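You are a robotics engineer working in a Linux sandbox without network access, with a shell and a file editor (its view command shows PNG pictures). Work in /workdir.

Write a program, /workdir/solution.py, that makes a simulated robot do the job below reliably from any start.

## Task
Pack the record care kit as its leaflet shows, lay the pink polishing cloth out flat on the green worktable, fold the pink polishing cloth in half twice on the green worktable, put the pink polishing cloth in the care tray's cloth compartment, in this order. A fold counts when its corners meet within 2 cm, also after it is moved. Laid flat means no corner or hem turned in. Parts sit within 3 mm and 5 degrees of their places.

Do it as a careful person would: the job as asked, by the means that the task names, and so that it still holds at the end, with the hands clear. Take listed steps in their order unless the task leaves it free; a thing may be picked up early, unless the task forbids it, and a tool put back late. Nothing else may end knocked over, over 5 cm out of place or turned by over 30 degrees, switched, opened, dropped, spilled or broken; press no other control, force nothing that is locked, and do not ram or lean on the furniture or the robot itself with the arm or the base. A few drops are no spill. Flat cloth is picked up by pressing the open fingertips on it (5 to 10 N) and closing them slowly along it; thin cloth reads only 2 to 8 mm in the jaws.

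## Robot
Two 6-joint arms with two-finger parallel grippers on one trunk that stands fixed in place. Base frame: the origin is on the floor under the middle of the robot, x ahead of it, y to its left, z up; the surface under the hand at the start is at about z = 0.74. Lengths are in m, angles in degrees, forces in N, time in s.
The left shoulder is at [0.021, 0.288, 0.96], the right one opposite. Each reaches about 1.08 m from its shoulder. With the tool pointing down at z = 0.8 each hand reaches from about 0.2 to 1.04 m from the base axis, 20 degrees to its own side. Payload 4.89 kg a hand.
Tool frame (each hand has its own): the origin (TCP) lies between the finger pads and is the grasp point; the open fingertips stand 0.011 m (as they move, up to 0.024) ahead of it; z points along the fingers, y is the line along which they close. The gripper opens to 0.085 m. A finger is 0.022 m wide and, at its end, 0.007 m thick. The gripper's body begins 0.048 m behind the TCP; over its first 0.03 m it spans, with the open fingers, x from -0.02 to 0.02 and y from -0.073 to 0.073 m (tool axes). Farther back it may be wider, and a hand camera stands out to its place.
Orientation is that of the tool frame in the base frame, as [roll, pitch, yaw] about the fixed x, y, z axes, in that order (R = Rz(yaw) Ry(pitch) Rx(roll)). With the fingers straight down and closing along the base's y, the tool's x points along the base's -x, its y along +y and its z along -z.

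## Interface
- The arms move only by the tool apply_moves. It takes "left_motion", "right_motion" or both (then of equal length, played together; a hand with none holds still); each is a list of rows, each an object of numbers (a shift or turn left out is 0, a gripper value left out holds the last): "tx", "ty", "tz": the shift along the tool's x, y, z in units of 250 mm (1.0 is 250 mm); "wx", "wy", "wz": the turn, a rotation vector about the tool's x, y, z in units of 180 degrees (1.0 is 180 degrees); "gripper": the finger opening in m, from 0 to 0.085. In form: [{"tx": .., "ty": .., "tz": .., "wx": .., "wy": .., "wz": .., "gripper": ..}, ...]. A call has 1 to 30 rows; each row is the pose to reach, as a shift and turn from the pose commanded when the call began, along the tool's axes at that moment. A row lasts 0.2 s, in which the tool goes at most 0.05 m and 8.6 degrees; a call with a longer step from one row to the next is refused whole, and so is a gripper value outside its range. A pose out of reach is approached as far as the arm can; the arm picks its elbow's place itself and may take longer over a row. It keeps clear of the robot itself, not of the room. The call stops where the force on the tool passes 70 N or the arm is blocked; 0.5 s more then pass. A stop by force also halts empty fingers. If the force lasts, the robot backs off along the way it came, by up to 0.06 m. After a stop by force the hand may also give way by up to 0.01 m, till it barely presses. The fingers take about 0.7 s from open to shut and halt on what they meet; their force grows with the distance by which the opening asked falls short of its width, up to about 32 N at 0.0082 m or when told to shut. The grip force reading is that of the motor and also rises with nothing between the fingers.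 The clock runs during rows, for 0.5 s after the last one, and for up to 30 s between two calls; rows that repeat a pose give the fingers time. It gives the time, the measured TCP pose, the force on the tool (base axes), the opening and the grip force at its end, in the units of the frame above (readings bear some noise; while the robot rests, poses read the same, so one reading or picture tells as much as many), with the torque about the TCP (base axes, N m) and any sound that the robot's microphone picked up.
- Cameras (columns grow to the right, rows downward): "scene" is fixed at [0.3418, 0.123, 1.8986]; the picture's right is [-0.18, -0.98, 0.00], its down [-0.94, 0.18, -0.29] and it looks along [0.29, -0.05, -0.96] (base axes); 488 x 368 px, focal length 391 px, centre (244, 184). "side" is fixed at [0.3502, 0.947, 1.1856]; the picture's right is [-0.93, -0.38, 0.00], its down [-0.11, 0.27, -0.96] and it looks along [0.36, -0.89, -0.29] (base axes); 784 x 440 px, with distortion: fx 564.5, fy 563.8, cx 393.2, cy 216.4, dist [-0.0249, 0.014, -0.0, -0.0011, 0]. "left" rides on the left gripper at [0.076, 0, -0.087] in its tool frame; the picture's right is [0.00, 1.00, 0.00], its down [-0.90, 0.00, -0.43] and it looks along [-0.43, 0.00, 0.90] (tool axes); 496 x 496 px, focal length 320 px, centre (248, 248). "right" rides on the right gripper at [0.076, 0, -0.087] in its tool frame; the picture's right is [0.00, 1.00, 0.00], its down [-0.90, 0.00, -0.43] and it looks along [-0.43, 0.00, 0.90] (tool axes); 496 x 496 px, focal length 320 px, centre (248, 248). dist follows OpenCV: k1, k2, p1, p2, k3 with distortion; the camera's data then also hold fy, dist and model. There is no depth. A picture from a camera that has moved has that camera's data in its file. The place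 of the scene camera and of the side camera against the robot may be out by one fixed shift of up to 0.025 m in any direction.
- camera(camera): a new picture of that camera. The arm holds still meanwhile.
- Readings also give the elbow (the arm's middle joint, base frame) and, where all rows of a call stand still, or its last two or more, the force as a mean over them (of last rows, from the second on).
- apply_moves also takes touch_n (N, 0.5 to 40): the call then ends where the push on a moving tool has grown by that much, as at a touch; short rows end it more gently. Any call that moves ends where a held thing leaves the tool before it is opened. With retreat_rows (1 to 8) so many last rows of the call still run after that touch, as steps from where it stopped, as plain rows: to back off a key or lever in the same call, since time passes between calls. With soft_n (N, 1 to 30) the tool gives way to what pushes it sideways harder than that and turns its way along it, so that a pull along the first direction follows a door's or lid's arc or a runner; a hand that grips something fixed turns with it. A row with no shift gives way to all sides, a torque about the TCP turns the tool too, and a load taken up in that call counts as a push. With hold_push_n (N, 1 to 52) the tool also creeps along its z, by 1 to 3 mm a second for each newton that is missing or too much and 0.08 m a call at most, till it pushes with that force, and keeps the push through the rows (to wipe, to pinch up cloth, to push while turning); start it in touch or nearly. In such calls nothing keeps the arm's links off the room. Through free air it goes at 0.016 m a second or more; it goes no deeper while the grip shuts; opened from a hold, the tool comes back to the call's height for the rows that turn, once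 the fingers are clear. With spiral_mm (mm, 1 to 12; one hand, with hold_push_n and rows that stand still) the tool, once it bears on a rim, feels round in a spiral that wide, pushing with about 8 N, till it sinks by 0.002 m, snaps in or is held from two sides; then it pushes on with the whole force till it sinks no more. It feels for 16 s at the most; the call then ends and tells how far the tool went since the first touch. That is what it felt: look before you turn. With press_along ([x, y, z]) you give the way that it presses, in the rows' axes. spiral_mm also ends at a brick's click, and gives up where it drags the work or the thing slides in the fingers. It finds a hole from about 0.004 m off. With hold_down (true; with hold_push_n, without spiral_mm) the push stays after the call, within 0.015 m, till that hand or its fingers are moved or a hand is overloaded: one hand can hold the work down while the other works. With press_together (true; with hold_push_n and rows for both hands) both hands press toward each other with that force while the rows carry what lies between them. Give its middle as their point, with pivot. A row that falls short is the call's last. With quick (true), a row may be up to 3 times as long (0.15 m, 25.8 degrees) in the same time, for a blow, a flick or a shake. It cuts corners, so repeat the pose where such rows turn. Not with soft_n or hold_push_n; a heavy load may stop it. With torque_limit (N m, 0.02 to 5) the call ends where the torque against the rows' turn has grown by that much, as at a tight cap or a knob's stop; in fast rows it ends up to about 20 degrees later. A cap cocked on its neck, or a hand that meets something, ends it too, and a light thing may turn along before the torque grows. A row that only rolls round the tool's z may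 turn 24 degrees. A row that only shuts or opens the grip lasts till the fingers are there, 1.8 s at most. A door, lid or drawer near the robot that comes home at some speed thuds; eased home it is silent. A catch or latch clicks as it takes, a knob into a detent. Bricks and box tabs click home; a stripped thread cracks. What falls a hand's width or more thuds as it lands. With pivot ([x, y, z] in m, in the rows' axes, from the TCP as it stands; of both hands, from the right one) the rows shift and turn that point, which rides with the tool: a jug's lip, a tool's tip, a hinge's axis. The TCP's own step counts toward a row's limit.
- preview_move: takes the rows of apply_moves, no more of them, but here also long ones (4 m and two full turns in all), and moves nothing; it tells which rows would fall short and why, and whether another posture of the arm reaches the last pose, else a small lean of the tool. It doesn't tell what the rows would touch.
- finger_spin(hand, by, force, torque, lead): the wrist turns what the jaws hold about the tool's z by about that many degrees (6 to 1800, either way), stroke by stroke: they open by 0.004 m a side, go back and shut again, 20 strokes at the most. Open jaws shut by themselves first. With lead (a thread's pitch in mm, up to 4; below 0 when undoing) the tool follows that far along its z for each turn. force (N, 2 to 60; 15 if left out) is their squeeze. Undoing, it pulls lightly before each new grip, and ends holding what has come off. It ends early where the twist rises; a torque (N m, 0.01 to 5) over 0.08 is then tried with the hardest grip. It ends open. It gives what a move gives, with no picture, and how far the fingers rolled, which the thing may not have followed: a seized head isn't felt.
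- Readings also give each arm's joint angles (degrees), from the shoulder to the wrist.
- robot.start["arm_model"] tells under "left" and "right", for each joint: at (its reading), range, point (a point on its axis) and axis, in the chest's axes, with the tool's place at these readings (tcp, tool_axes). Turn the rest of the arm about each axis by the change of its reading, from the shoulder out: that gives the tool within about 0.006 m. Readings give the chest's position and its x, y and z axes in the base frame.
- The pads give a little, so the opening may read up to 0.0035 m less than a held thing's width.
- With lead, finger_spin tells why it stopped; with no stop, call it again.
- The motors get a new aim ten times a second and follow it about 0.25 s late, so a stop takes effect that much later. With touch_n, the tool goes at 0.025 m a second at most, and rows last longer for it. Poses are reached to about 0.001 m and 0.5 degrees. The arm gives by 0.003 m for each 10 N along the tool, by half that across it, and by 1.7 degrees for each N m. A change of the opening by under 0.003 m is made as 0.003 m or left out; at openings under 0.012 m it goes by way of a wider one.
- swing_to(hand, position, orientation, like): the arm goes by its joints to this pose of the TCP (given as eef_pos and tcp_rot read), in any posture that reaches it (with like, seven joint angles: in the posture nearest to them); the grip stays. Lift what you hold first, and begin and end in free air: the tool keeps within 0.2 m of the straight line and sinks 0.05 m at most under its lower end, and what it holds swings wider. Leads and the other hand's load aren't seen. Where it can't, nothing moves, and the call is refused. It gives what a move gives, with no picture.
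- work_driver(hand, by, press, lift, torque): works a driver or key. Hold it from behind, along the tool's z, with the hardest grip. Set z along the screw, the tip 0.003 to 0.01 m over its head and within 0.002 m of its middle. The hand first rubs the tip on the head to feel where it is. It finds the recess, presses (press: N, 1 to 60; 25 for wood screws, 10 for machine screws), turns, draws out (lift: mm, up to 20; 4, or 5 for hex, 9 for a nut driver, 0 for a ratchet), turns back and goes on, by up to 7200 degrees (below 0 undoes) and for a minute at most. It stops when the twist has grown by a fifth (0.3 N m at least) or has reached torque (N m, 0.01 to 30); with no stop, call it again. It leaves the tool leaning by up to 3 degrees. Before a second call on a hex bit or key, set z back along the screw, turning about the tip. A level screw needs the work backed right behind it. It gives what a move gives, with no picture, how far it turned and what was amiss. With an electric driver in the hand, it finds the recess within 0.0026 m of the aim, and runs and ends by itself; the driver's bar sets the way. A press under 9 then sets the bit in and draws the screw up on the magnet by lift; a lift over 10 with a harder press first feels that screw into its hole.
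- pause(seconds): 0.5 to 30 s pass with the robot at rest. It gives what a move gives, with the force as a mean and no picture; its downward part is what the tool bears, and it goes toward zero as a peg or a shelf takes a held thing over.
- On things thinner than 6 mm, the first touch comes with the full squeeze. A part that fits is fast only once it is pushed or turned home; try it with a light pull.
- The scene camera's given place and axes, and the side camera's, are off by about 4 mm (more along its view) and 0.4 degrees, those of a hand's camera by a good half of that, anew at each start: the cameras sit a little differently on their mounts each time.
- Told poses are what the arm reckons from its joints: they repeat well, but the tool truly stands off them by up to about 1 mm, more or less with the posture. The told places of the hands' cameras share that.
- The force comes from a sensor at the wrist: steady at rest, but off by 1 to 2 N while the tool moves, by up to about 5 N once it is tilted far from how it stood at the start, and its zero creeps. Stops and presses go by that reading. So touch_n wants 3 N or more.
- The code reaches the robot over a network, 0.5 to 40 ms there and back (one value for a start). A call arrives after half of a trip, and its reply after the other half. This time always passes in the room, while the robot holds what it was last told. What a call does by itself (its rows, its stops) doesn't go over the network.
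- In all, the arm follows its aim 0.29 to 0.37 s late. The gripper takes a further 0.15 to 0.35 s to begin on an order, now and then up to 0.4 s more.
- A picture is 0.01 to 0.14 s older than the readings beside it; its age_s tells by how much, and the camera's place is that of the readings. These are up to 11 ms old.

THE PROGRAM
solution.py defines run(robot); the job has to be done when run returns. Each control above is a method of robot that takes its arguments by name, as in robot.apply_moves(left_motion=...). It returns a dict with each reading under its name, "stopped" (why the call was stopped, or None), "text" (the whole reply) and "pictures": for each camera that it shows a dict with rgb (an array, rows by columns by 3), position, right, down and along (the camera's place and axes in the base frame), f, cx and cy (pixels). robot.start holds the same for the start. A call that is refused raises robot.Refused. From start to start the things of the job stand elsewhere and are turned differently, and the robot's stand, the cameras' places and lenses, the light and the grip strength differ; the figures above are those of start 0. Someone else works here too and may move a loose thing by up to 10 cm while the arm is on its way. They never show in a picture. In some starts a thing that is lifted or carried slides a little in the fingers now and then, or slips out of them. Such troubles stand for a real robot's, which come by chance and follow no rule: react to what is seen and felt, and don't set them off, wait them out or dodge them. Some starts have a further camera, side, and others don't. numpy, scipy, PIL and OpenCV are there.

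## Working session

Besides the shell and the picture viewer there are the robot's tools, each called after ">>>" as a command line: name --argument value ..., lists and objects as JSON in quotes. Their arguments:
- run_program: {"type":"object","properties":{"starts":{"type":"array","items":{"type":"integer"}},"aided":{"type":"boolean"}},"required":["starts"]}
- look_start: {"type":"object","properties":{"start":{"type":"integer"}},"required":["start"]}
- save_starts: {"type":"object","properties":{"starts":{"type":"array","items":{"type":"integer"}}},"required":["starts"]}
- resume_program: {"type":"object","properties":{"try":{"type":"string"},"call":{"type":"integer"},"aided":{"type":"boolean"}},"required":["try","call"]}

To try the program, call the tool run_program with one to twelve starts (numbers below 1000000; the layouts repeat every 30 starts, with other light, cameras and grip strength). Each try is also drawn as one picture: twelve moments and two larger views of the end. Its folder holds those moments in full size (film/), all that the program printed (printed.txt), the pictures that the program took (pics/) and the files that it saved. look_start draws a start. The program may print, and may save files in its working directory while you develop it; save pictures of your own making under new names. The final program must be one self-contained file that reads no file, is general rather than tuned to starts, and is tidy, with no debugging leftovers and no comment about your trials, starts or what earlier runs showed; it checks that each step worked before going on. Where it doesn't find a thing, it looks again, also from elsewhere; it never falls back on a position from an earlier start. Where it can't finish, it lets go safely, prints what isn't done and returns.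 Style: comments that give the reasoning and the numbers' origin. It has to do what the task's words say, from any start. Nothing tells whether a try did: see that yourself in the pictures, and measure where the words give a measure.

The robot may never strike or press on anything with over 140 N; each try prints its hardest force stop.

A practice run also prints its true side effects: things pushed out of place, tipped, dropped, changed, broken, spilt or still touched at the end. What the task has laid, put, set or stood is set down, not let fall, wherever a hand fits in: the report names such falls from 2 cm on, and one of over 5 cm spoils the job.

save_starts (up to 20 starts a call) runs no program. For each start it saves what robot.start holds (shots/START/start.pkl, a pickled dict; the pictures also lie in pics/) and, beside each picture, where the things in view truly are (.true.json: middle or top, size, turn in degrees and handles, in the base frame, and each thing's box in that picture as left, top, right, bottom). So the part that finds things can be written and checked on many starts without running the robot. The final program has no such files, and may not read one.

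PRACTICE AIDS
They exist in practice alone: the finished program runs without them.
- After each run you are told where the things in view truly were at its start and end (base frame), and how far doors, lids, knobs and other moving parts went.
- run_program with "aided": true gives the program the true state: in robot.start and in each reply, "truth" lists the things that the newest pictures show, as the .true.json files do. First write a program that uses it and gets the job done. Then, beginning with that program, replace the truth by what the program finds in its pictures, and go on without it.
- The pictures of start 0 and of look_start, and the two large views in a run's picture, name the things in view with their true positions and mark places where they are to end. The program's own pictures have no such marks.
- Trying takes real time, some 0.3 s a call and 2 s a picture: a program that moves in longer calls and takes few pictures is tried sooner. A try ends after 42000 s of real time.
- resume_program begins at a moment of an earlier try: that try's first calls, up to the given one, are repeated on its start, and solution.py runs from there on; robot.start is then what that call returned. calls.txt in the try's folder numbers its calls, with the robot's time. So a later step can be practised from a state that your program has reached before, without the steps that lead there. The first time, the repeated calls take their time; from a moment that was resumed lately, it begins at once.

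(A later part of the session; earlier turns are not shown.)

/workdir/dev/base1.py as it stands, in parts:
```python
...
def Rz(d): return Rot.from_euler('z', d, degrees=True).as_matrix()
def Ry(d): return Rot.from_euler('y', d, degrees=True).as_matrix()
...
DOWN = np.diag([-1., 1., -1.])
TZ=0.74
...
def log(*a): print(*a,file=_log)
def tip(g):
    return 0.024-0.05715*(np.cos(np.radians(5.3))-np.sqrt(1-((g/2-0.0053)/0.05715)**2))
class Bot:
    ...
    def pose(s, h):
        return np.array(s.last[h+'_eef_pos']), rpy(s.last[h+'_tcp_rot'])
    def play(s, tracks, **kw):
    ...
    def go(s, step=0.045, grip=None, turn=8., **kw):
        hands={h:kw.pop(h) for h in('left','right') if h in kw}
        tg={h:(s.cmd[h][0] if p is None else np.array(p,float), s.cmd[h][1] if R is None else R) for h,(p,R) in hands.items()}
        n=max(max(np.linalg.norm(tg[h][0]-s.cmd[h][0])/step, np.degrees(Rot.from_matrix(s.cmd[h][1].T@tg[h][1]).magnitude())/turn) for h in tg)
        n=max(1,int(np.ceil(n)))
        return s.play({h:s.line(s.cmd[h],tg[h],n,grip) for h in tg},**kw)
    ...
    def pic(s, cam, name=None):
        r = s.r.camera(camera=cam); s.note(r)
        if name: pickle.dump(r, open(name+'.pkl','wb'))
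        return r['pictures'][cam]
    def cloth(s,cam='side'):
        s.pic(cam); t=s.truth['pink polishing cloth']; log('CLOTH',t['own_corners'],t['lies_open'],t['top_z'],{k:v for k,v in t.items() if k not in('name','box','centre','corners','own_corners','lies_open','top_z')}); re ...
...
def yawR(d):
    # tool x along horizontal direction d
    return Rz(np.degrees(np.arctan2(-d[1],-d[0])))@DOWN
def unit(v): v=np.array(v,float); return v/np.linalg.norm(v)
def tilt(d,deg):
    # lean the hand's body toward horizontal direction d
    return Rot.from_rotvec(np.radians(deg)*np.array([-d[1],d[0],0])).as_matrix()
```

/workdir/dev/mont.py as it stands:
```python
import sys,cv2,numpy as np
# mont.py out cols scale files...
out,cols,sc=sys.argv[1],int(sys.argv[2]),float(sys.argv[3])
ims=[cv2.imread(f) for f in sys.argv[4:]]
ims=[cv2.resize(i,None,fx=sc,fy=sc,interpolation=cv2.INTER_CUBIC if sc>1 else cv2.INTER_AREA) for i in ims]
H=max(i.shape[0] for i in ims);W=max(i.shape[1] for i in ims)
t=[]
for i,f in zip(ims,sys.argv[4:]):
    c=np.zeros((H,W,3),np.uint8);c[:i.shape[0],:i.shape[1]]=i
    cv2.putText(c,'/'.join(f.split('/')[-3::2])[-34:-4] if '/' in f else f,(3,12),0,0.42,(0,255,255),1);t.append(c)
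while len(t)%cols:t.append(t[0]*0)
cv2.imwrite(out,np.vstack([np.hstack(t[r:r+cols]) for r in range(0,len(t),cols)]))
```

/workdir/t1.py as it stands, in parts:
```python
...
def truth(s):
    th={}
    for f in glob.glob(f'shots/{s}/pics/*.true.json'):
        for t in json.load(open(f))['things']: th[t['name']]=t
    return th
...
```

>>> run_program --starts '[11,18]' --aided true

```text
start 11: the program crashed; ended at 5 s after 6 calls; force stops 0; side effects: none; picture: runs/007_start11/film.png
truly, at the start (base frame, m): record care tray middle [0.577, -0.25, 0.761], turned -90.0 degrees; blue cleaner bottle middle [0.436, -0.035, 0.796], turned -85.0 degrees; orange cleaner bottle middle [0.43, -0.435, 0.776], turned -93.0 degrees; yellow stylus brush middle [0.423, -0.119, 0.774], turned -46.0 degrees; silver record weight middle [0.347, -0.067, 0.768], turned -121.0 degrees; black stylus scale middle [0.378, -0.516, 0.751], turned -52.0 degrees; walnut record brush middle [0.365, -0.29, 0.765], turned -94.0 degrees; green bubble level middle [0.375, -0.145, 0.76], turned 12.0 degrees; brass spindle adapter middle [0.446, -0.362, 0.765], turned -82.0 degrees; red stylus box middle [0.43, -0.198, 0.762], turned -85.0 degrees; purple stylus gel pot middle [0.433, -0.282, 0.762], turned -95.0 degrees; pink polishing cloth middle [0.63, 0.334, 0.758], its own corners [[0.693, 0.438, 0.741], [0.646, 0.35, 0.741], [0.704, 0.257, 0.741], [0.524, 0.328, 0.741]], 35% lying open; green worktable top [0.62, -0.23, 0.74], turned -90.0 degrees; care tray's cloth compartment top [0.577, -0.129, 0.755], turned -90.0 degrees; beige work board middle [0.505, -0.25, 0.744], turned -90.0 degrees; care kit leaflet middle [0.992, 0.211, 0.975], turned -90.0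 degrees
truly, at the end (base frame, m): record care tray middle [0.577, -0.25, 0.761], turned -90.0 degrees; blue cleaner bottle middle [0.436, -0.035, 0.796], turned -85.0 degrees; orange cleaner bottle middle [0.43, -0.435, 0.776], turned -93.0 degrees; yellow stylus brush middle [0.423, -0.119, 0.774], turned -46.0 degrees; silver record weight middle [0.347, -0.067, 0.768], turned -121.0 degrees; black stylus scale middle [0.378, -0.516, 0.751], turned -52.0 degrees; walnut record brush middle [0.365, -0.29, 0.765], turned -94.0 degrees; green bubble level middle [0.375, -0.145, 0.76], turned 12.0 degrees; brass spindle adapter middle [0.446, -0.362, 0.765], turned -82.0 degrees; red stylus box middle [0.43, -0.198, 0.762], turned -85.0 degrees; purple stylus gel pot middle [0.433, -0.282, 0.762], turned -95.0 degrees; pink polishing cloth middle [0.63, 0.334, 0.758], its own corners [[0.693, 0.438, 0.741], [0.646, 0.35, 0.741], [0.704, 0.257, 0.741], [0.524, 0.328, 0.741]], 35% lying open; green worktable top [0.62, -0.23, 0.74], turned -90.0 degrees; care tray's cloth compartment top [0.577, -0.129, 0.755], turned -90.0 degrees; care kit leaflet middle [0.992, 0.211, 0.975], turned -90.0 degrees
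Traceback (most recent call last):
  File "solution.py", line 87, in run
    b.pinch(hs,g=0.035,n=3)
    ~~~~~~~^^^^^^^^^^^^^^^^
  File "solution.py", line 67, in pinch
    s.play({h:[(np.array([xy[0],xy[1],TZ+tip(g)+0.001]),R,g)]*2 for h,(xy,R) in hands.items()})
    ~~~~~~^^^^^^^^^^^^^^^^^^^^^^^^^^^^^^^^^^^^^^^^^^^^^^^^^^^^^^^^^^^^^^^^^^^^^^^^^^^^^^^^^^^^^
  File "solution.py", line 39, in play
    s.last=r=s.r.apply_moves(**args,**kw)
             ~~~~~~~~~~~~~~~^^^^^^^^^^^^^
Refused: row 1 steps farther than a row can; nothing moved

start 18: the program ran to its end; ended at 29 s after 24 calls; force stops 0; side effects: none; picture: runs/007_start18/film.png
truly, at the start (base frame, m): record care tray middle [0.577, -0.2, 0.761], turned -90.0 degrees; blue cleaner bottle middle [0.342, -0.064, 0.796], turned 169.0 degrees; orange cleaner bottle middle [0.43, -0.385, 0.776], turned -93.0 degrees; yellow stylus brush middle [0.456, -0.088, 0.774], turned -86.0 degrees; silver record weight middle [0.357, 0.027, 0.767], turned 42.0 degrees; black stylus scale middle [0.365, -0.433, 0.758], turned -65.0 degrees; walnut record brush middle [0.365, -0.24, 0.765], turned -94.0 degrees; green bubble level middle [0.365, -0.125, 0.76], turned -91.0 degrees; brass spindle adapter middle [0.43, -0.31, 0.765], turned -88.0 degrees; red stylus box middle [0.43, -0.148, 0.762], turned -85.0 degrees; purple stylus gel pot middle [0.433, -0.232, 0.762], turned -95.0 degrees; pink polishing cloth middle [0.684, 0.341, 0.757], its own corners [[0.651, 0.445, 0.741], [0.697, 0.396, 0.748], [0.798, 0.308, 0.741], [0.592, 0.284, 0.741]], 34% lying open; green worktable top [0.62, -0.18, 0.74], turned -90.0 degrees; care tray's cloth compartment top [0.577, -0.079, 0.755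], turned -90.0 degrees; beige work board middle [0.505, -0.2, 0.744], turned -90.0 degrees
truly, at the end (base frame, m): record care tray middle [0.577, -0.2, 0.761], turned -90.0 degrees; blue cleaner bottle middle [0.342, -0.064, 0.796], turned 169.0 degrees; orange cleaner bottle middle [0.43, -0.385, 0.776], turned -93.0 degrees; yellow stylus brush middle [0.456, -0.088, 0.774], turned -86.0 degrees; silver record weight middle [0.447, 0.068, 0.759], turned 11.0 degrees; black stylus scale middle [0.365, -0.433, 0.758], turned -65.0 degrees; walnut record brush middle [0.365, -0.24, 0.765], turned -94.0 degrees; green bubble level middle [0.365, -0.125, 0.76], turned -91.0 degrees; brass spindle adapter middle [0.43, -0.31, 0.765], turned -88.0 degrees; red stylus box middle [0.43, -0.148, 0.762], turned -85.0 degrees; purple stylus gel pot middle [0.433, -0.232, 0.762], turned -95.0 degrees; pink polishing cloth middle [0.528, 0.353, 0.748], its own corners [[0.381, 0.401, 0.741], [0.608, 0.343, 0.741], [0.695, 0.372, 0.741], [0.513, 0.364, 0.741]], 43% lying open; green worktable top [0.62, -0.18, 0.74], turned -90.0 degrees; care tray's cloth compartment top [0.577, -0.079, 0.755], turned -90.0 degrees; beige work board middle [0.505, -0.2, 0.744], turned -90.0 degrees
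```

```bash
cd /workdir; for s in 11 18; do cut -c1-260 runs/007_start$s/log.txt | grep -v "^{" | sed -n '4,12p;15,30p' ; done;  grep "^{" runs/007_start11/log.txt; python3 dev/mont.py pics/a.png 4 0.6 $(ls runs/007_start1[18]/pics/*.png | grep -v "000_\|001_\|scene" | awk 'NR%9!=1 && NR%9!=2')
```

```text
 mv 2 {} real 12.5 t 6.5 None [('l', [0.6581, 0.4261, 0.7663], [179.5, 0.1, 107.7], [-0.4, 0.5, 7.1], 0.0347, 0.7), ('r', [0.6093, 0.2942, 0.7641], [180.0, 0.1, -148.4], [0.2, 0.2, 1.5], 0.0347, 0.1)] []
 mv 6 {'hold_push_n': 7} real 110.0 t 14.1 None [('l', [0.6589, 0.4265, 0.7673], [179.5, 0.1, 107.5], [0.4, 0.1, 8.4], 0.0023, 7.7), ('r', [0.6097, 0.2946, 0.765], [-179.8, 0.1, -148.4], [-0.4, -0.2, 6.7], 0.0, 1.3)] []
CLOTH [[0.66, 0.459, 0.744], [0.692, 0.392, 0.751], [0.799, 0.292, 0.759], [0.587, 0.285, 0.741]] 0.32 0.787 {}
 mv 4 {} real 19.0 t 15.7 None [('l', [0.6553, 0.4251, 0.8967], [179.8, -0.1, 107.5], [0.0, 0.0, 0.0], 0.0023, 8.5), ('r', [0.6085, 0.2936, 0.895], [-179.8, 0.1, -148.4], [0.6, -0.2, 0.1], 0.0, 0.1)] []
 mv 5 {} real 20.1 t 17.3 None [('l', [0.6485, 0.3444, 1.0567], [179.9, -0.1, 134.8], [0.0, 0.3, -0.2], 0.0023, 8.5), ('r', [0.6492, 0.1543, 1.0556], [-179.8, 0.0, -135.2], [-0.7, 0.4, -0.2], 0.0, 0.1)] []
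CLOTH [[0.631, 0.37, 1.017], [0.652, 0.317, 0.837], [0.71, 0.345, 0.773], [0.618, 0.358, 0.912]] 0.12 1.068 {}
 mv 7 {'touch_n': 3} real 25.5 t 19.4 None [('l', [0.6482, 0.3745, 1.0563], [179.9, 0.0, 134.7], [0.1, 0.2, 0.2], 0.0023, 7.6), ('r', [0.6495, 0.1247, 1.0556], [-179.9, 0.0, -135.2], [1.0, 0.4, -0.2], 0.0, 0.1)] []
CLOTH [[0.63, 0.399, 1.016], [0.652, 0.345, 0.837], [0.71, 0.382, 0.773], [0.621, 0.388, 0.91]] 0.13 1.068 {}
 mv 2 {} real 12.8 t 20.6 None [('l', [0.6984, 0.37, 0.9966], [-180.0, -0.1, 134.7], [-0.5, 0.3, -0.2], 0.0023, 8.0), ('r', [0.6995, 0.1283, 0.9959], [-179.9, 0.0, -135.2], [0.4, 0.1, -0.2], 0.0, 0.0)] []
 mv 1 {} real 16.0 t 25.4 None [('l', [0.3884, 0.3705, 0.7684], [179.9, 0.0, 134.8], [0.0, 0.2, 0.2], 0.0356, 0.1), ('r', [0.3894, 0.1294, 0.7673], [-179.8, 0.1, -135.2], [0.3, 0.4, -0.2], 0.0347, 0.0)] []
 mv 2 {} real 13.5 t 26.4 None [('l', [0.3886, 0.3706, 0.8267], [179.8, 0.1, 134.8], [0.0, 0.0, -0.2], 0.0356, 0.1), ('r', [0.3891, 0.129, 0.8258], [-179.8, 0.1, -135.2], [0.9, 0.6, 0.1], 0.0347, 0.0)] []
 mv 8 {} real 11.1 t 28.7 None [('l', [0.4984, 0.249, 1.0159], [179.9, -14.9, -179.9], [-0.5, 1.1, -0.4], 0.0356, 0.0), ('r', [0.4989, -0.1506, 0.9953], [179.9, 0.0, 180.0], [-0.4, 0.2, -1.7], 0.0347, 0.1)] []
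CLOTH [[0.381, 0.401, 0.741], [0.608, 0.343, 0.741], [0.695, 0.372, 0.741], [0.513, 0.364, 0.741]] 0.43 0.776 {}
```

View /workdir/pics/a.png

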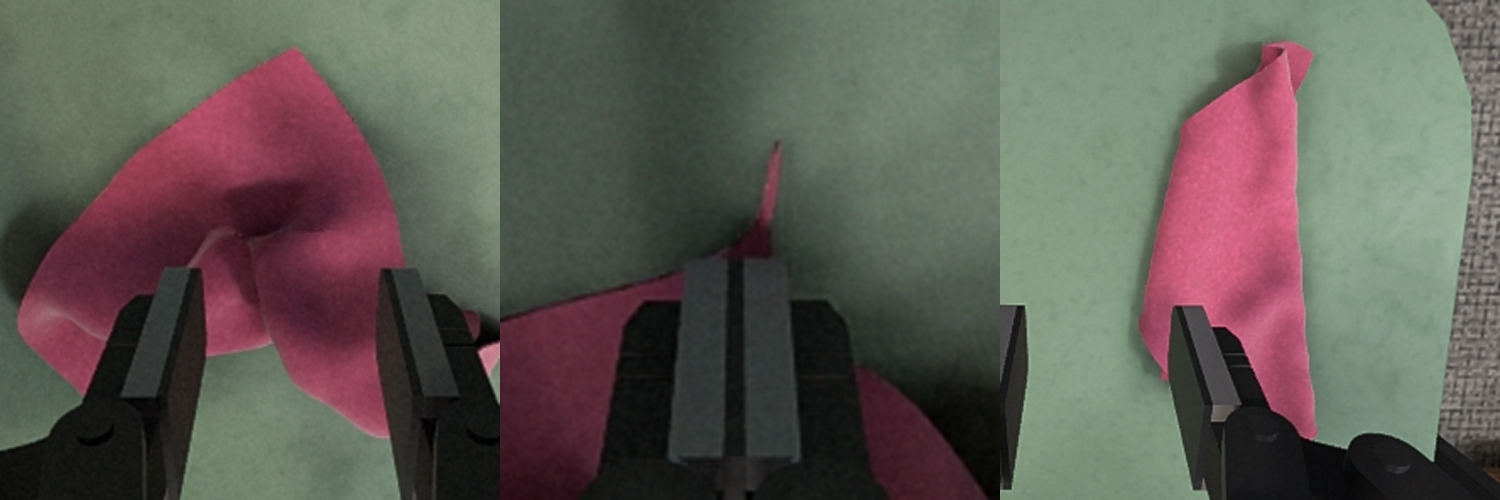

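```bash
cd /workdir; cut -c1-600 runs/007_start11/log.txt; grep "^{" runs/007_start18/log.txt | cut -c1-900; python3 - <<'E'
import cv2,numpy as np
a=cv2.imread('runs/007_start18/pics/011_right.png')[200:360,170:330];b=cv2.imread('runs/007_start18/pics/004_right.png')[150:400,100:350]
c=cv2.imread(sorted(__import__('glob').glob('runs/007_start18/pics/*left.png'))[-1])[100:400,200:496]
cv2.imwrite('pics/a.png',np.hstack([cv2.resize(i,(500,500),interpolation=cv2.INTER_CUBIC) for i in (b,a,c)]))
E
```

```text
CLOTH [[0.693, 0.438, 0.741], [0.646, 0.35, 0.741], [0.704, 0.257, 0.741], [0.524, 0.328, 0.741]] 0.35 0.798 {}
 mv 15 {} real 17.8 t 3.9 None [('l', [0.6825, 0.4207, 0.9002], [179.7, -0.1, -121.2], [0.0, 0.0, 0.3], 0.0353, 0.0), ('r', [0.5438, 0.3046, 0.9066], [180.0, 0.2, -176.8], [0.3, 0.5, 0.0], 0.0353, 0.1)] []
 mv 4 {} real 4.2 t 5.0 None [('l', [0.6822, 0.4206, 0.8354], [179.7, -0.2, -121.2], [0.0, 0.2, 1.1], 0.0353, 0.0), ('r', [0.5448, 0.3132, 0.8569], [-179.9, 0.2, -176.7], [0.4, 0.4, 0.5], 0.0353, 0.1)] []
{'stopped': None, 'text': 'right hand would fall short: row 1 (row 1: joint 3 at its end (1 is at the shoulder); short by 0.468 m and 0.0 degrees; no clear posture reaches the last pose from here)', 'right hand would fall short': 'row 1 (row 1: joint 3 at its end (1 is at the shoulder); short by 0.468 m and 0.0 degrees; no clear posture reaches the last pose from here)', 'truth': [{'name': 'record care tray', 'centre': [0.577, -0.2, 0.761], 'size': [0.42, 0.19, 0.024], 'yaw': -90.0, 'tilt': 0, 'foot_top_z': [0.749, 0.773]}, {'name': 'blue cleaner bottle', 'centre': [0.342, -0.064, 0.796], 'size': [0.036, 0.036, 0.095], 'yaw': 169.0, 'tilt': 0, 'foot_top_z': [0.749, 0.844]}, {'name': 'orange cleaner bottle', 'centre': [0.43, -0.385, 0.776], 'size': [0.024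, 0.024, 0.055], 'yaw': -93.0, 'tilt': 0, 'foot_top_z': [0.749, 0.804]}, {'name': 'yellow stylus brush', 'centre': [0.456, -0.088, 0.774
```

View /workdir/pics/a.png

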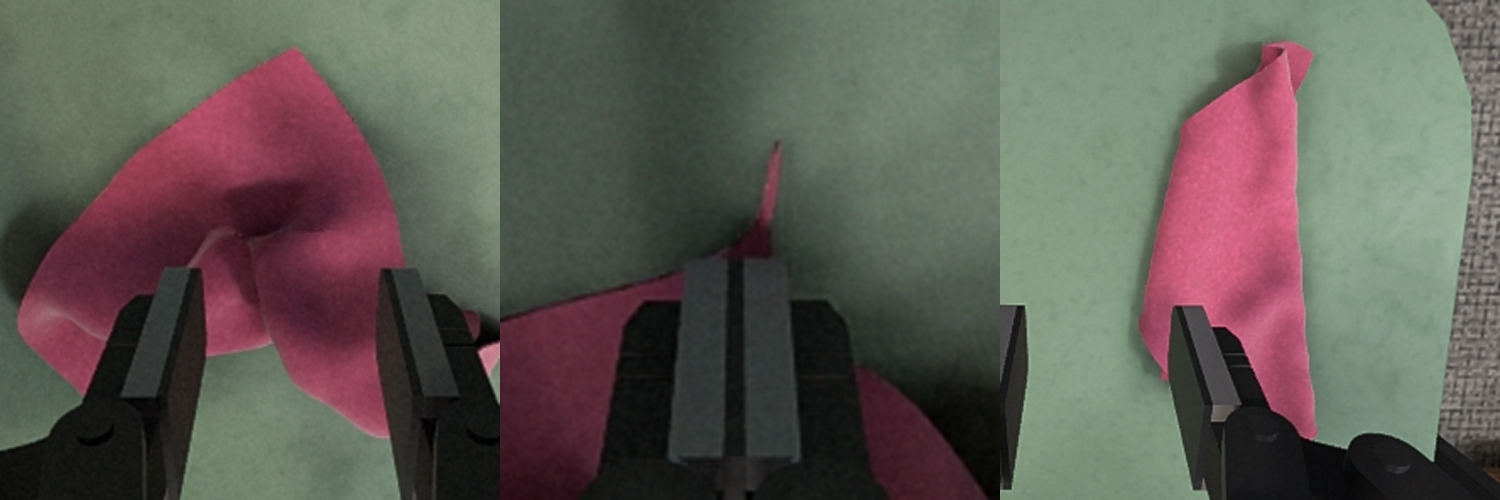

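```bash
cd /workdir; cat > dev/e5.py <<'E'
def pinch2(b,hs,g=0.036,f=7,mid=(0.018,)):
    b.go(**{h:([xy[0],xy[1],TZ+tip(g)+0.012],R) for h,(xy,R) in hs.items()},grip=g)
    b.play({h:[(np.array([xy[0],xy[1],TZ+tip(g)-0.001]),R,g)]*2 for h,(xy,R) in hs.items()})
    b.play({h:[(*b.cmd[h],g)]+[(*b.cmd[h],m) for m in mid]+[(*b.cmd[h],0)] for h in hs},hold_push_n=f)
def run(robot):
    b = Bot(robot)
    C=b.cloth(); cen=np.array(b.truth['pink polishing cloth']['centre']); tb=np.array(b.truth['green worktable']['top'])
    W=tb+[-0.12,0.43,0]
    todo={'left':0,'right':3}
    for it,off in enumerate((0.006,0.012,0.0)):
        hs={}
        for h,k in todo.items():
            d=unit((C[k]-cen)[:2]); p=C[k,:2]-off*d
            e=np.array([-d[1],d[0]]); e=e if e@([-1,0] if h=='left' else [0,-1])>0 else -e
            hs[h]=(p,yawR(e))
        b.go(**{h:([p[0],p[1],0.85],R) for h,(p,R) in hs.items()},grip=0.036)
        pinch2(b,hs)
        C=b.cloth('left');b.pic('right')
        todo={h:k for h,k in todo.items() if b.last[h+'_finger_gap']<0.001}
        if not todo: break
        b.go(**{h:(b.cmd[h][0]+[0,0,0.06],None) for h in todo},grip=0.036); C=b.cloth('left')
    else: return
    b.go(**{h:(b.cmd[h][0]+[0,0,0.13],None) for h in b.cmd})
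    Rl,Rr=yawR([-1,-1]),yawR([1,-1])
    Rl,Rr=DOWN,Rz(90)@DOWN
    def both(x,z,w,T=np.eye(3),**kw): return b.go(left=([x,W[1]+w/2,z],T@Rl),right=([x,W[1]-w/2,z],T@Rr),**kw)
    both(W[0]+0.15,1.06,0.22)
    b.cloth('side')
    both(W[0]+0.15,1.06,0.26,touch_n=3,step=0.005)
    b.cloth('side'); b.pic('scene')
    w=min(0.245,np.linalg.norm(b.cmd['left'][0]-b.cmd['right'][0])-0.005)
    both(W[0]+0.2,1.0,w)
    both(W[0]-0.11,0.770,w,step=0.03)
    b.cloth('side')
    b.play({h:[(*b.cmd[h],0.036)] for h in('left','right')})
    both(W[0]-0.11,0.83,w)
    b.go(left=([W[0],W[1],1.02],Ry(15)@DOWN),right=([W[0],W[1]-0.4,1.0],DOWN))
    b.cloth('left'); b.pic('side')
E
cat dev/base1.py dev/e5.py > solution.py
```

```text
(no output)
```

>>> run_program --starts '[18]' --aided true

```text
start 18: the program ran to its end; ended at 27 s after 21 calls; force stops 0; side effects: none; picture: runs/008_start18/film.png
truly, at the start (base frame, m): record care tray middle [0.577, -0.2, 0.761], turned -90.0 degrees; blue cleaner bottle middle [0.342, -0.064, 0.796], turned 169.0 degrees; orange cleaner bottle middle [0.43, -0.385, 0.776], turned -93.0 degrees; yellow stylus brush middle [0.456, -0.088, 0.774], turned -86.0 degrees; silver record weight middle [0.357, 0.027, 0.767], turned 42.0 degrees; black stylus scale middle [0.365, -0.433, 0.758], turned -65.0 degrees; walnut record brush middle [0.365, -0.24, 0.765], turned -94.0 degrees; green bubble level middle [0.365, -0.125, 0.76], turned -91.0 degrees; brass spindle adapter middle [0.43, -0.31, 0.765], turned -88.0 degrees; red stylus box middle [0.43, -0.148, 0.762], turned -85.0 degrees; purple stylus gel pot middle [0.433, -0.232, 0.762], turned -95.0 degrees; pink polishing cloth middle [0.684, 0.341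, 0.757], its own corners [[0.651, 0.445, 0.741], [0.697, 0.396, 0.748], [0.798, 0.308, 0.741], [0.592, 0.284, 0.741]], 34% lying open; green worktable top [0.62, -0.18, 0.74], turned -90.0 degrees; care tray's cloth compartment top [0.577, -0.079, 0.755], turned -90.0 degrees; beige work board middle [0.505, -0.2, 0.744], turned -90.0 degrees
truly, at the end (base frame, m): record care tray middle [0.577, -0.2, 0.761], turned -90.0 degrees; blue cleaner bottle middle [0.342, -0.064, 0.796], turned 169.0 degrees; orange cleaner bottle middle [0.43, -0.385, 0.776], turned -93.0 degrees; yellow stylus brush middle [0.456, -0.088, 0.774], turned -86.0 degrees; silver record weight middle [0.357, 0.027, 0.767], turned 42.0 degrees; black stylus scale middle [0.365, -0.433, 0.758], turned -65.0 degrees; walnut record brush middle [0.365, -0.24, 0.765], turned -94.0 degrees; green bubble level middle [0.365, -0.125, 0.76], turned -91.0 degrees; brass spindle adapter middle [0.43, -0.31, 0.765], turned -88.0 degrees; red stylus box middle [0.43, -0.148, 0.762], turned -85.0 degrees; purple stylus gel pot middle [0.433, -0.232, 0.762], turned -95.0 degrees; pink polishing cloth middle [0.504, 0.257, 0.742], its own corners [[0.378, 0.373, 0.742], [0.625, 0.381, 0.741], [0.631, 0.125, 0.741], [0.381, 0.146, 0.741]], 96% lying open; green worktable top [0.62, -0.18, 0.74], turned -90.0 degrees; care tray's cloth compartment top [0.577, -0.079, 0.755], turned -90.0 degrees; beige work board middle [0.505, -0.2, 0.744], turned -90.0 degrees
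```

```bash
cd /workdir; cut -c1-260 runs/008_start18/log.txt | sed -n '4,30p' ; python3 dev/mont.py pics/a.png 4 0.6 $(ls runs/008_start18/pics/*.png | grep -v "000_\|001_\|scene"); tail -3 runs/008_start18/calls.txt
```

```text
 mv 2 {} real 16.1 t 6.2 None [('l', [0.6542, 0.4391, 0.7662], [-179.7, 0.2, -162.3], [-1.3, -0.1, 8.9], 0.036, 1.5), ('r', [0.5977, 0.2868, 0.7636], [-179.8, 0.2, -58.4], [-1.5, -0.6, 4.6], 0.0367, 0.3)] []
 mv 3 {'hold_push_n': 7} real 94.5 t 12.9 None [('l', [0.654, 0.4389, 0.7673], [179.9, 0.2, -162.4], [-0.3, -1.1, 6.2], 0.002, 45.1), ('r', [0.5981, 0.2872, 0.7646], [-179.5, 0.1, -58.4], [1.4, 1.0, 6.5], 0.0023, 8.1)] []
CLOTH [[0.661, 0.442, 0.74], [0.7, 0.407, 0.749], [0.8, 0.3, 0.745], [0.599, 0.287, 0.741]] 0.37 0.783 {}
 mv 3 {} real 14.5 t 14.2 None [('l', [0.6533, 0.4393, 0.8944], [179.9, 0.1, -162.4], [-0.4, 0.3, 0.1], 0.002, 45.2), ('r', [0.5974, 0.2866, 0.8904], [-179.9, 0.0, -58.4], [0.9, -0.2, -0.7], 0.0023, 8.1)] []
 mv 6 {} real 15.8 t 16.1 None [('l', [0.6488, 0.3573, 1.0571], [-179.8, -0.1, 179.7], [-0.2, -5.7, -0.6], 0.002, 44.6), ('r', [0.6489, 0.1405, 1.0562], [180.0, 0.2, -89.9], [0.3, 6.0, -0.5], 0.0023, 8.5)] []
CLOTH [[0.656, 0.358, 1.03], [0.688, 0.393, 0.839], [0.671, 0.148, 0.801], [0.649, 0.143, 1.032]] 0.14 1.05 {}
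 mv 5 {'touch_n': 3} real 10.1 t 17.2 stopped in row 3 (right hand): the force on the tool changed by as much as was asked; the commanded pose now lies on the row's line, as far along as the tool got [('l', [0.6488, 0.3588, 1.0578], [-179.6, 0.0, 179.5], [-0.1
CLOTH [[0.656, 0.359, 1.031], [0.683, 0.399, 0.84], [0.667, 0.154, 0.796], [0.65, 0.142, 1.032]] 0.14 1.05 {}
 mv 2 {} real 8.7 t 18.3 None [('l', [0.7004, 0.3585, 0.9992], [179.9, 0.1, -179.9], [-0.4, 0.2, 0.0], 0.002, 45.0), ('r', [0.6997, 0.1427, 0.9983], [180.0, -0.1, -90.0], [0.4, 1.0, 0.0], 0.002, 7.3)] []
 mv 13 {} real 30.6 t 21.6 None [('l', [0.3906, 0.3588, 0.7689], [179.9, 0.1, -179.9], [0.1, -0.5, 0.3], 0.002, 44.8), ('r', [0.3903, 0.1429, 0.769], [-179.8, -0.1, -90.0], [0.3, 0.5, 0.5], 0.002, 7.0)] []
CLOTH [[0.398, 0.359, 0.742], [0.625, 0.381, 0.741], [0.631, 0.125, 0.741], [0.391, 0.147, 0.744]] 0.93 0.762 {}
 mv 1 {} real 13.7 t 23.1 None [('l', [0.3906, 0.3587, 0.7689], [179.9, 0.1, -179.9], [-0.1, 0.0, 0.3], 0.036, 0.2), ('r', [0.3902, 0.1429, 0.7689], [-179.9, -0.1, -90.0], [0.5, 0.2, 0.5], 0.036, 0.0)] []
 mv 2 {} real 6.5 t 24.2 None [('l', [0.3901, 0.3587, 0.8285], [179.9, 0.1, -179.9], [-0.4, 0.0, -0.2], 0.036, 0.0), ('r', [0.3899, 0.1426, 0.8287], [-179.8, -0.1, -90.0], [0.0, 0.0, -0.9], 0.036, 0.1)] []
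 mv 12 {} real 6.7 t 27.3 None [('l', [0.4998, 0.2506, 1.0188], [179.8, -14.8, -179.9], [-0.9, 0.4, -0.1], 0.036, 0.0), ('r', [0.4995, -0.1497, 0.9992], [-179.9, 0.2, -179.9], [0.3, -0.1, -0.1], 0.036, 0.1)] []
CLOTH [[0.378, 0.373, 0.742], [0.625, 0.381, 0.741], [0.631, 0.125, 0.741], [0.381, 0.146, 0.741]] 0.96 0.754 {}
19 27.3 s apply_moves
20 27.3 s camera
21 27.3 s camera
```

View /workdir/pics/a.png

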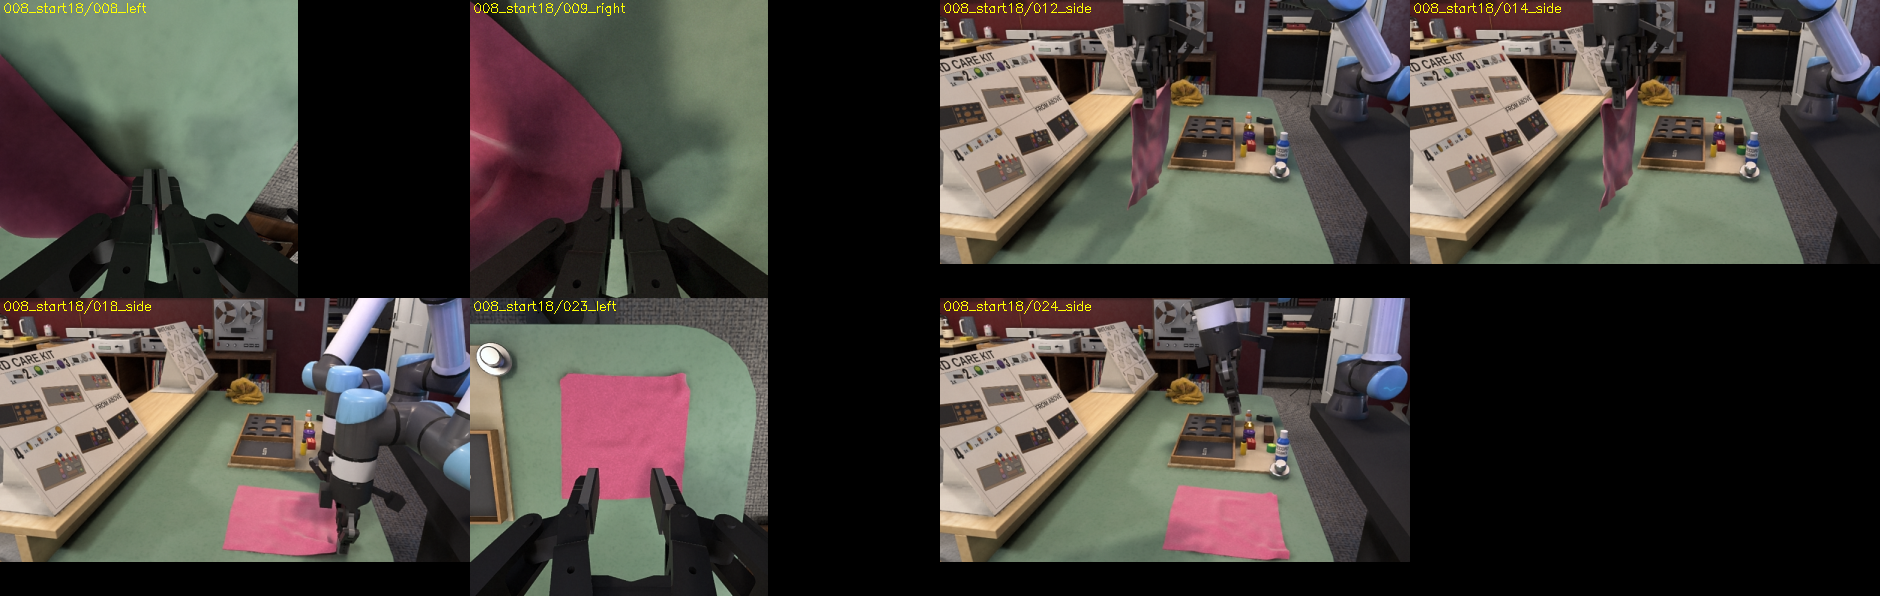

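```bash
cd /workdir; cat >> dev/base1.py <<'E'
def pinch2(b,hs,f=7):
    # hs: hand -> (xy,R,g)
    b.go(**{h:([xy[0],xy[1],TZ+0.06],R) for h,(xy,R,g) in hs.items()},grip=max(v[2] for v in hs.values()))
    b.play({h:[(np.array([xy[0],xy[1],TZ+tip(g)+dz]),R,g) for dz in (0.015,0.004,0.0,0.0)] for h,(xy,R,g) in hs.items()})
    b.play({h:[(*b.cmd[h],None),(*b.cmd[h],0)] for h in hs},hold_push_n=f)
def rect(pic,c,half=0.2,res=0.001,z=0.742):
    n=int(2*half/res); v,u=np.mgrid[:n,:n]
    P=np.stack([c[0]+half-v*res,c[1]+half-u*res,np.full(u.shape,z)],-1)-pic['position']
    d=P@pic['along']
    return cv2.remap(pic['rgb'][...,::-1].copy(),(P@pic['right']/d*pic['f']+pic['cx']-.5).astype('f4'),(P@pic['down']/d*pic['f']+pic['cy']-.5).astype('f4'),cv2.INTER_CUBIC)
def top(b,c,name,half=0.17):
    b.go(left=([c[0]+0.1,c[1],0.97],Ry(15)@DOWN),right=([c[0],c[1]-0.35,0.95],DOWN),grip=0.085)
    C=b.cloth('left'); cv2.imwrite(name+'.png',rect(b.pic('left'),c,half,half/250)); return C
E
cat > dev/e6.py <<'E'
def run(robot):
    b = Bot(robot)
    C=b.cloth(); cen=C.mean(0)
    cv2.imwrite('r0.png',rect(b.pic('left'),cen,0.17,0.17/250))
    dl=unit((C[1]-cen)[:2]); dr=unit((C[2]-cen)[:2])
    hs={'left':(C[1,:2]-0.003*dl,yawR([-1,1]),0.02),'right':(C[2,:2]-0.005*dr,yawR([1,-1]),0.03)}
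    pinch2(b,hs)
    b.cloth('left'); b.pic('right')
    a={h:b.cmd[h][0].copy() for h in hs}
    e={'left':np.array([0.378,0.372,0.772]),'right':np.array([0.378,0.135,0.772])}
    def arc(ts): return {h:[(a[h]+(e[h]-a[h])*(1-np.cos(t))/2+[0,(-0.008 if h=='left' else 0.008)*np.sin(t),0.085*np.sin(t)],b.cmd[h][1],None) for t in ts] for h in hs}
    ts=np.linspace(0,np.pi,13)
    b.play(arc(ts[1:7])); b.cloth('side'); b.pic('left'); b.pic('right')
    b.play(arc(ts[7:])); b.cloth('side'); b.pic('left'); b.pic('right')
    b.play({h:[(*b.cmd[h],0.02)] for h in hs}); b.cloth('left')
    b.go(**{h:(b.cmd[h][0]+[0,0,0.05],None) for h in hs})
    top(b,cen-[0.06,0,0],'r1')
E
cat dev/base1.py dev/e6.py > solution.py
```

```text
(no output)
```

>>> resume_program --try "runs/008_start18" --call 21 --aided true

```text
start 18: the program ran to its end; ended at 46 s after 21 calls; force stops 0; side effects: none; picture: runs/009_start18/film.png
truly, at the start (base frame, m): record care tray middle [0.577, -0.2, 0.761], turned -90.0 degrees; blue cleaner bottle middle [0.342, -0.064, 0.796], turned 169.0 degrees; orange cleaner bottle middle [0.43, -0.385, 0.776], turned -93.0 degrees; yellow stylus brush middle [0.456, -0.088, 0.774], turned -86.0 degrees; silver record weight middle [0.357, 0.027, 0.767], turned 42.0 degrees; black stylus scale middle [0.365, -0.433, 0.758], turned -65.0 degrees; walnut record brush middle [0.365, -0.24, 0.765], turned -94.0 degrees; green bubble level middle [0.365, -0.125, 0.76], turned -91.0 degrees; brass spindle adapter middle [0.43, -0.31, 0.765], turned -88.0 degrees; red stylus box middle [0.43, -0.148, 0.762], turned -85.0 degrees; purple stylus gel pot middle [0.433, -0.232, 0.762], turned -95.0 degrees; pink polishing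 cloth middle [0.684, 0.341, 0.757], its own corners [[0.651, 0.445, 0.741], [0.697, 0.396, 0.748], [0.798, 0.308, 0.741], [0.592, 0.284, 0.741]], 34% lying open; green worktable top [0.62, -0.18, 0.74], turned -90.0 degrees; care tray's cloth compartment top [0.577, -0.079, 0.755], turned -90.0 degrees; beige work board middle [0.505, -0.2, 0.744], turned -90.0 degrees
truly, at the end (base frame, m): record care tray middle [0.577, -0.2, 0.761], turned -90.0 degrees; blue cleaner bottle middle [0.342, -0.064, 0.796], turned 169.0 degrees; orange cleaner bottle middle [0.43, -0.385, 0.776], turned -93.0 degrees; yellow stylus brush middle [0.456, -0.088, 0.774], turned -86.0 degrees; silver record weight middle [0.357, 0.027, 0.767], turned 42.0 degrees; black stylus scale middle [0.365, -0.433, 0.758], turned -65.0 degrees; walnut record brush middle [0.365, -0.24, 0.765], turned -94.0 degrees; green bubble level middle [0.365, -0.125, 0.76], turned -91.0 degrees; brass spindle adapter middle [0.43, -0.31, 0.765], turned -88.0 degrees; red stylus box middle [0.43, -0.148, 0.762], turned -85.0 degrees; purple stylus gel pot middle [0.433, -0.232, 0.762], turned -95.0 degrees; pink polishing cloth middle [0.442, 0.237, 0.748], its own corners [[0.395, 0.39, 0.741], [0.573, 0.231, 0.741], [0.364, 0.13, 0.758], [0.367, 0.141, 0.741]], 53% lying open; green worktable top [0.62, -0.18, 0.74], turned -90.0 degrees; care tray's cloth compartment top [0.577, -0.079, 0.755], turned -90.0 degrees; beige work board middle [0.505, -0.2, 0.744], turned -90.0 degrees
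```

```bash
cd /workdir; d=$(ls -d runs/* | tail -1); echo $d; cut -c1-230 $d/log.txt; python3 dev/mont.py pics/a.png 4 0.7 $d/r0.png $d/r1.png $(ls $d/pics/*left.png $d/pics/*right.png | tail -10 | head -8)
```

```text
runs/009_start18
CLOTH [[0.378, 0.373, 0.742], [0.625, 0.381, 0.741], [0.631, 0.125, 0.741], [0.381, 0.146, 0.741]] 0.96 0.754 {}
 mv 17 {} real 13.8 t 31.5 None [('l', [0.6233, 0.3786, 0.7993], [-179.8, 0.1, 135.0], [-0.3, 0.4, 0.7], 0.0301, 0.0), ('r', [0.6277, 0.1294, 0.7998], [179.9, 0.3, -45.2], [0.3, -0.1, 0.8], 0.0301, 0.0)] []
 mv 4 {} real 12.1 t 33.0 None [('l', [0.6236, 0.3785, 0.7656], [-179.8, 0.2, 135.0], [-1.1, 0.3, 8.0], 0.02, 0.7), ('r', [0.6275, 0.1293, 0.7637], [-180.0, 0.3, -45.3], [0.1, 0.7, 2.3], 0.0304, 0.3)] []
 mv 2 {'hold_push_n': 7} real 21.0 t 34.7 None [('l', [0.6235, 0.3782, 0.7656], [-179.7, 0.2, 135.0], [-0.8, -0.7, 5.7], 0.0, 35.8), ('r', [0.6272, 0.1292, 0.7633], [-180.0, 0.2, -45.3], [-1.0, -0.4, 7.5], 0.0013, 44.6)] []
CLOTH [[0.379, 0.384, 0.742], [0.624, 0.38, 0.74], [0.625, 0.132, 0.745], [0.381, 0.145, 0.741]] 0.96 0.756 {}
 mv 6 {} real 25.9 t 36.7 None [('l', [0.5003, 0.3675, 0.8512], [-179.8, 0.2, 135.0], [-0.1, 0.3, 0.0], 0.0, 35.6), ('r', [0.5034, 0.1401, 0.85], [-180.0, 0.3, -45.2], [0.7, 0.8, 0.4], 0.0013, 44.5)] []
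CLOTH [[0.392, 0.389, 0.741], [0.632, 0.312, 0.744], [0.501, 0.143, 0.832], [0.373, 0.148, 0.741]] 0.72 0.843 {}
 mv 6 {} real 21.6 t 38.7 None [('l', [0.3775, 0.3729, 0.7695], [-179.7, 0.2, 135.0], [-0.1, -0.2, 0.5], 0.0, 35.9), ('r', [0.378, 0.1355, 0.7706], [179.9, 0.3, -45.3], [0.1, -0.1, 0.0], 0.0013, 45.3)] []
CLOTH [[0.395, 0.39, 0.741], [0.569, 0.231, 0.741], [0.375, 0.139, 0.752], [0.367, 0.141, 0.741]] 0.52 0.768 {}
 mv 1 {} real 11.6 t 40.2 None [('l', [0.3773, 0.3727, 0.7695], [-179.7, 0.2, 135.0], [0.0, 0.3, 0.6], 0.02, 0.1), ('r', [0.378, 0.1355, 0.7705], [179.9, 0.3, -45.3], [0.9, -0.3, 0.3], 0.0203, 0.1)] []
CLOTH [[0.395, 0.39, 0.741], [0.573, 0.231, 0.741], [0.369, 0.135, 0.752], [0.367, 0.141, 0.741]] 0.53 0.773 {}
 mv 2 {} real 11.1 t 41.5 None [('l', [0.3777, 0.3727, 0.8202], [-179.8, 0.2, 135.0], [0.0, -0.1, 0.0], 0.02, 0.1), ('r', [0.3787, 0.1354, 0.8197], [179.9, 0.3, -45.2], [0.6, -0.1, -0.6], 0.0203, 0.0)] []
 mv 17 {} real 17.5 t 45.6 None [('l', [0.5436, 0.2569, 0.9683], [-179.7, -15.0, 179.8], [-0.8, 0.4, -0.2], 0.0848, 0.0), ('r', [0.4442, -0.0937, 0.9473], [180.0, -0.1, 179.6], [0.1, 0.2, -0.7], 0.0851, 0.0)] []
CLOTH [[0.395, 0.39, 0.741], [0.573, 0.231, 0.741], [0.364, 0.13, 0.758], [0.367, 0.141, 0.741]] 0.53 0.77 {}
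```

View /workdir/pics/a.png

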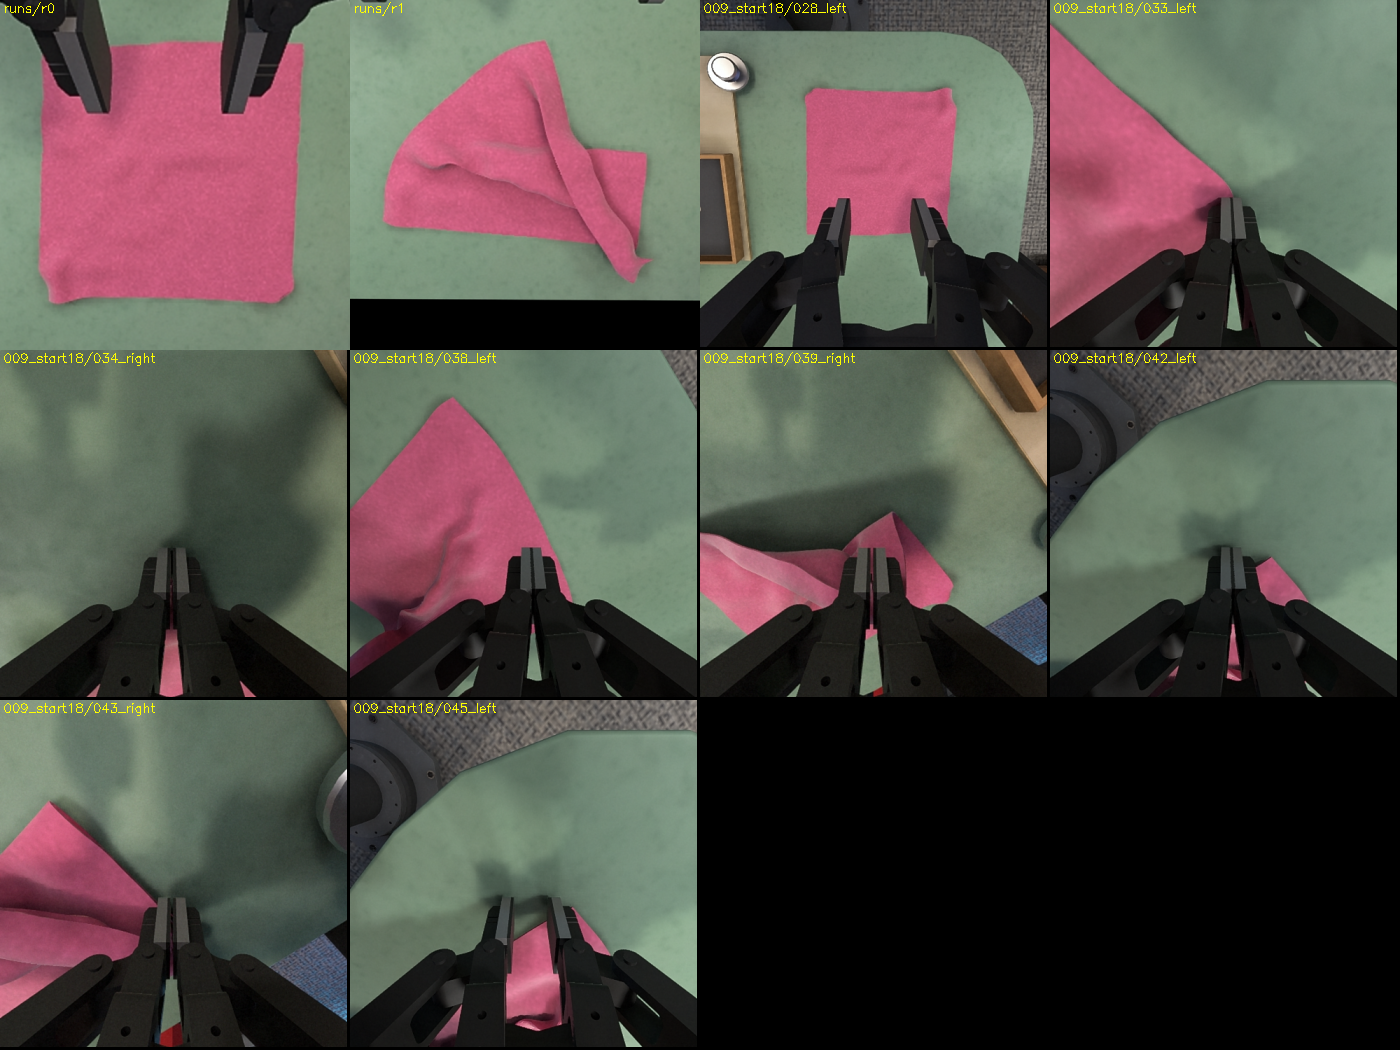

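```bash
cd /workdir; cat >> dev/base1.py <<'E'
def straddle(C,k,c,lean=0,flip=False):
    a=unit((C[(k+1)%4]-C[k])[:2])+unit((C[k-1]-C[k])[:2]); d=-unit(a)
    R=tilt(d,lean)@yawR(-d if flip else d)
    return C[k,:2]-c*d,R,2*(c+0.011)+0.012
def pinch3(b,hs,f=6):
    def tcp(xy,R,g,dz): return np.array([xy[0],xy[1],TZ+dz+0.011*abs(R[2,0])])-R[:,2]*tip(g)
    b.go(**{h:(tcp(xy,R,g,0.035),R) for h,(xy,R,g) in hs.items()},grip=max(v[2] for v in hs.values()))
    b.play({h:[(tcp(xy,R,g,dz),R,g) for dz in (0.015,0.004,-0.0005,-0.0005)] for h,(xy,R,g) in hs.items()})
    b.play({h:[(*b.cmd[h],None),(*b.cmd[h],0)] for h in hs},hold_push_n=f)
def rel(b,C,ks):
    for h,k in ks.items():
        p,R=b.pose(h); log('   REL',h,((C[k]-p)@R*1000).round(),'gap',b.last[h+'_finger_gap'])
E
cat > dev/e7.py <<'E'
def run(robot):
    b = Bot(robot)
    C=b.cloth(); cen=C.mean(0)
    for ks,par in (({'left':1,'right':2},{'left':(0.010,0),'right':(0.015,0)}),({'left':0,'right':3},{'left':(0.007,0),'right':(0.010,25)})):
        hs={h:straddle(C,k,*par[h]) for h,k in ks.items()}
        pinch3(b,hs); C=b.cloth('left'); rel(b,C,ks)
        a={h:b.cmd[h][0].copy() for h in hs}
        b.go(**{h:(a[h]+[0,0,0.04],None) for h in hs}); C=b.cloth('side'); rel(b,C,ks); b.pic('left'); b.pic('right')
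        b.go(**{h:(a[h]+[*(0.006*unit((a[h]-cen)[:2])),0.003],None) for h in hs})
        b.play({h:[(*b.cmd[h],0.05)] for h in hs})
        b.go(**{h:(a[h]+[0,0,0.06],None) for h in hs}); C=b.cloth('side')
    ks={'left':1,'right':2}
    hs={h:straddle(C,k,0.010) for h,k in ks.items()}
    pinch3(b,hs); C=b.cloth('left'); rel(b,C,ks)
    if min(b.last[h+'_finger_gap'] for h in hs)<0.0007: return
    R0={h:b.cmd[h][1] for h in hs}
    a={h:b.cmd[h][0]+R0[h][:,2]*0.024 for h in hs}
    e={'left':np.array([C[0,0]+0.005,a['left'][1],0.755]),'right':np.array([C[3,0]+0.005,a['right'][1],0.755])}
    def arc(ts):
        out={}
        for h in hs:
            out[h]=[]
            for t in ts:
                u=(1-np.cos(t))/2; R=tilt([-1,0],40*t/np.pi)@R0[h]
                out[h].append((a[h]+(e[h]-a[h])*u+[0,0,0.09*np.sin(t)]-R[:,2]*0.024,R,None))
        return out
    ts=np.linspace(0,np.pi,13)
    b.play(arc(ts[1:7])); b.cloth('side')
    b.play(arc(ts[7:])); b.cloth('side'); b.pic('left'); b.pic('right')
    b.play({h:[(*b.cmd[h],0.02)] for h in hs}); b.cloth('left')
    b.go(**{h:(b.cmd[h][0]+[-0.02,0,0.04],None) for h in hs})
    top(b,cen-[0.06,0,0],'r1')
E
cat dev/base1.py dev/e7.py > solution.py
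```

```text
(no output)
```

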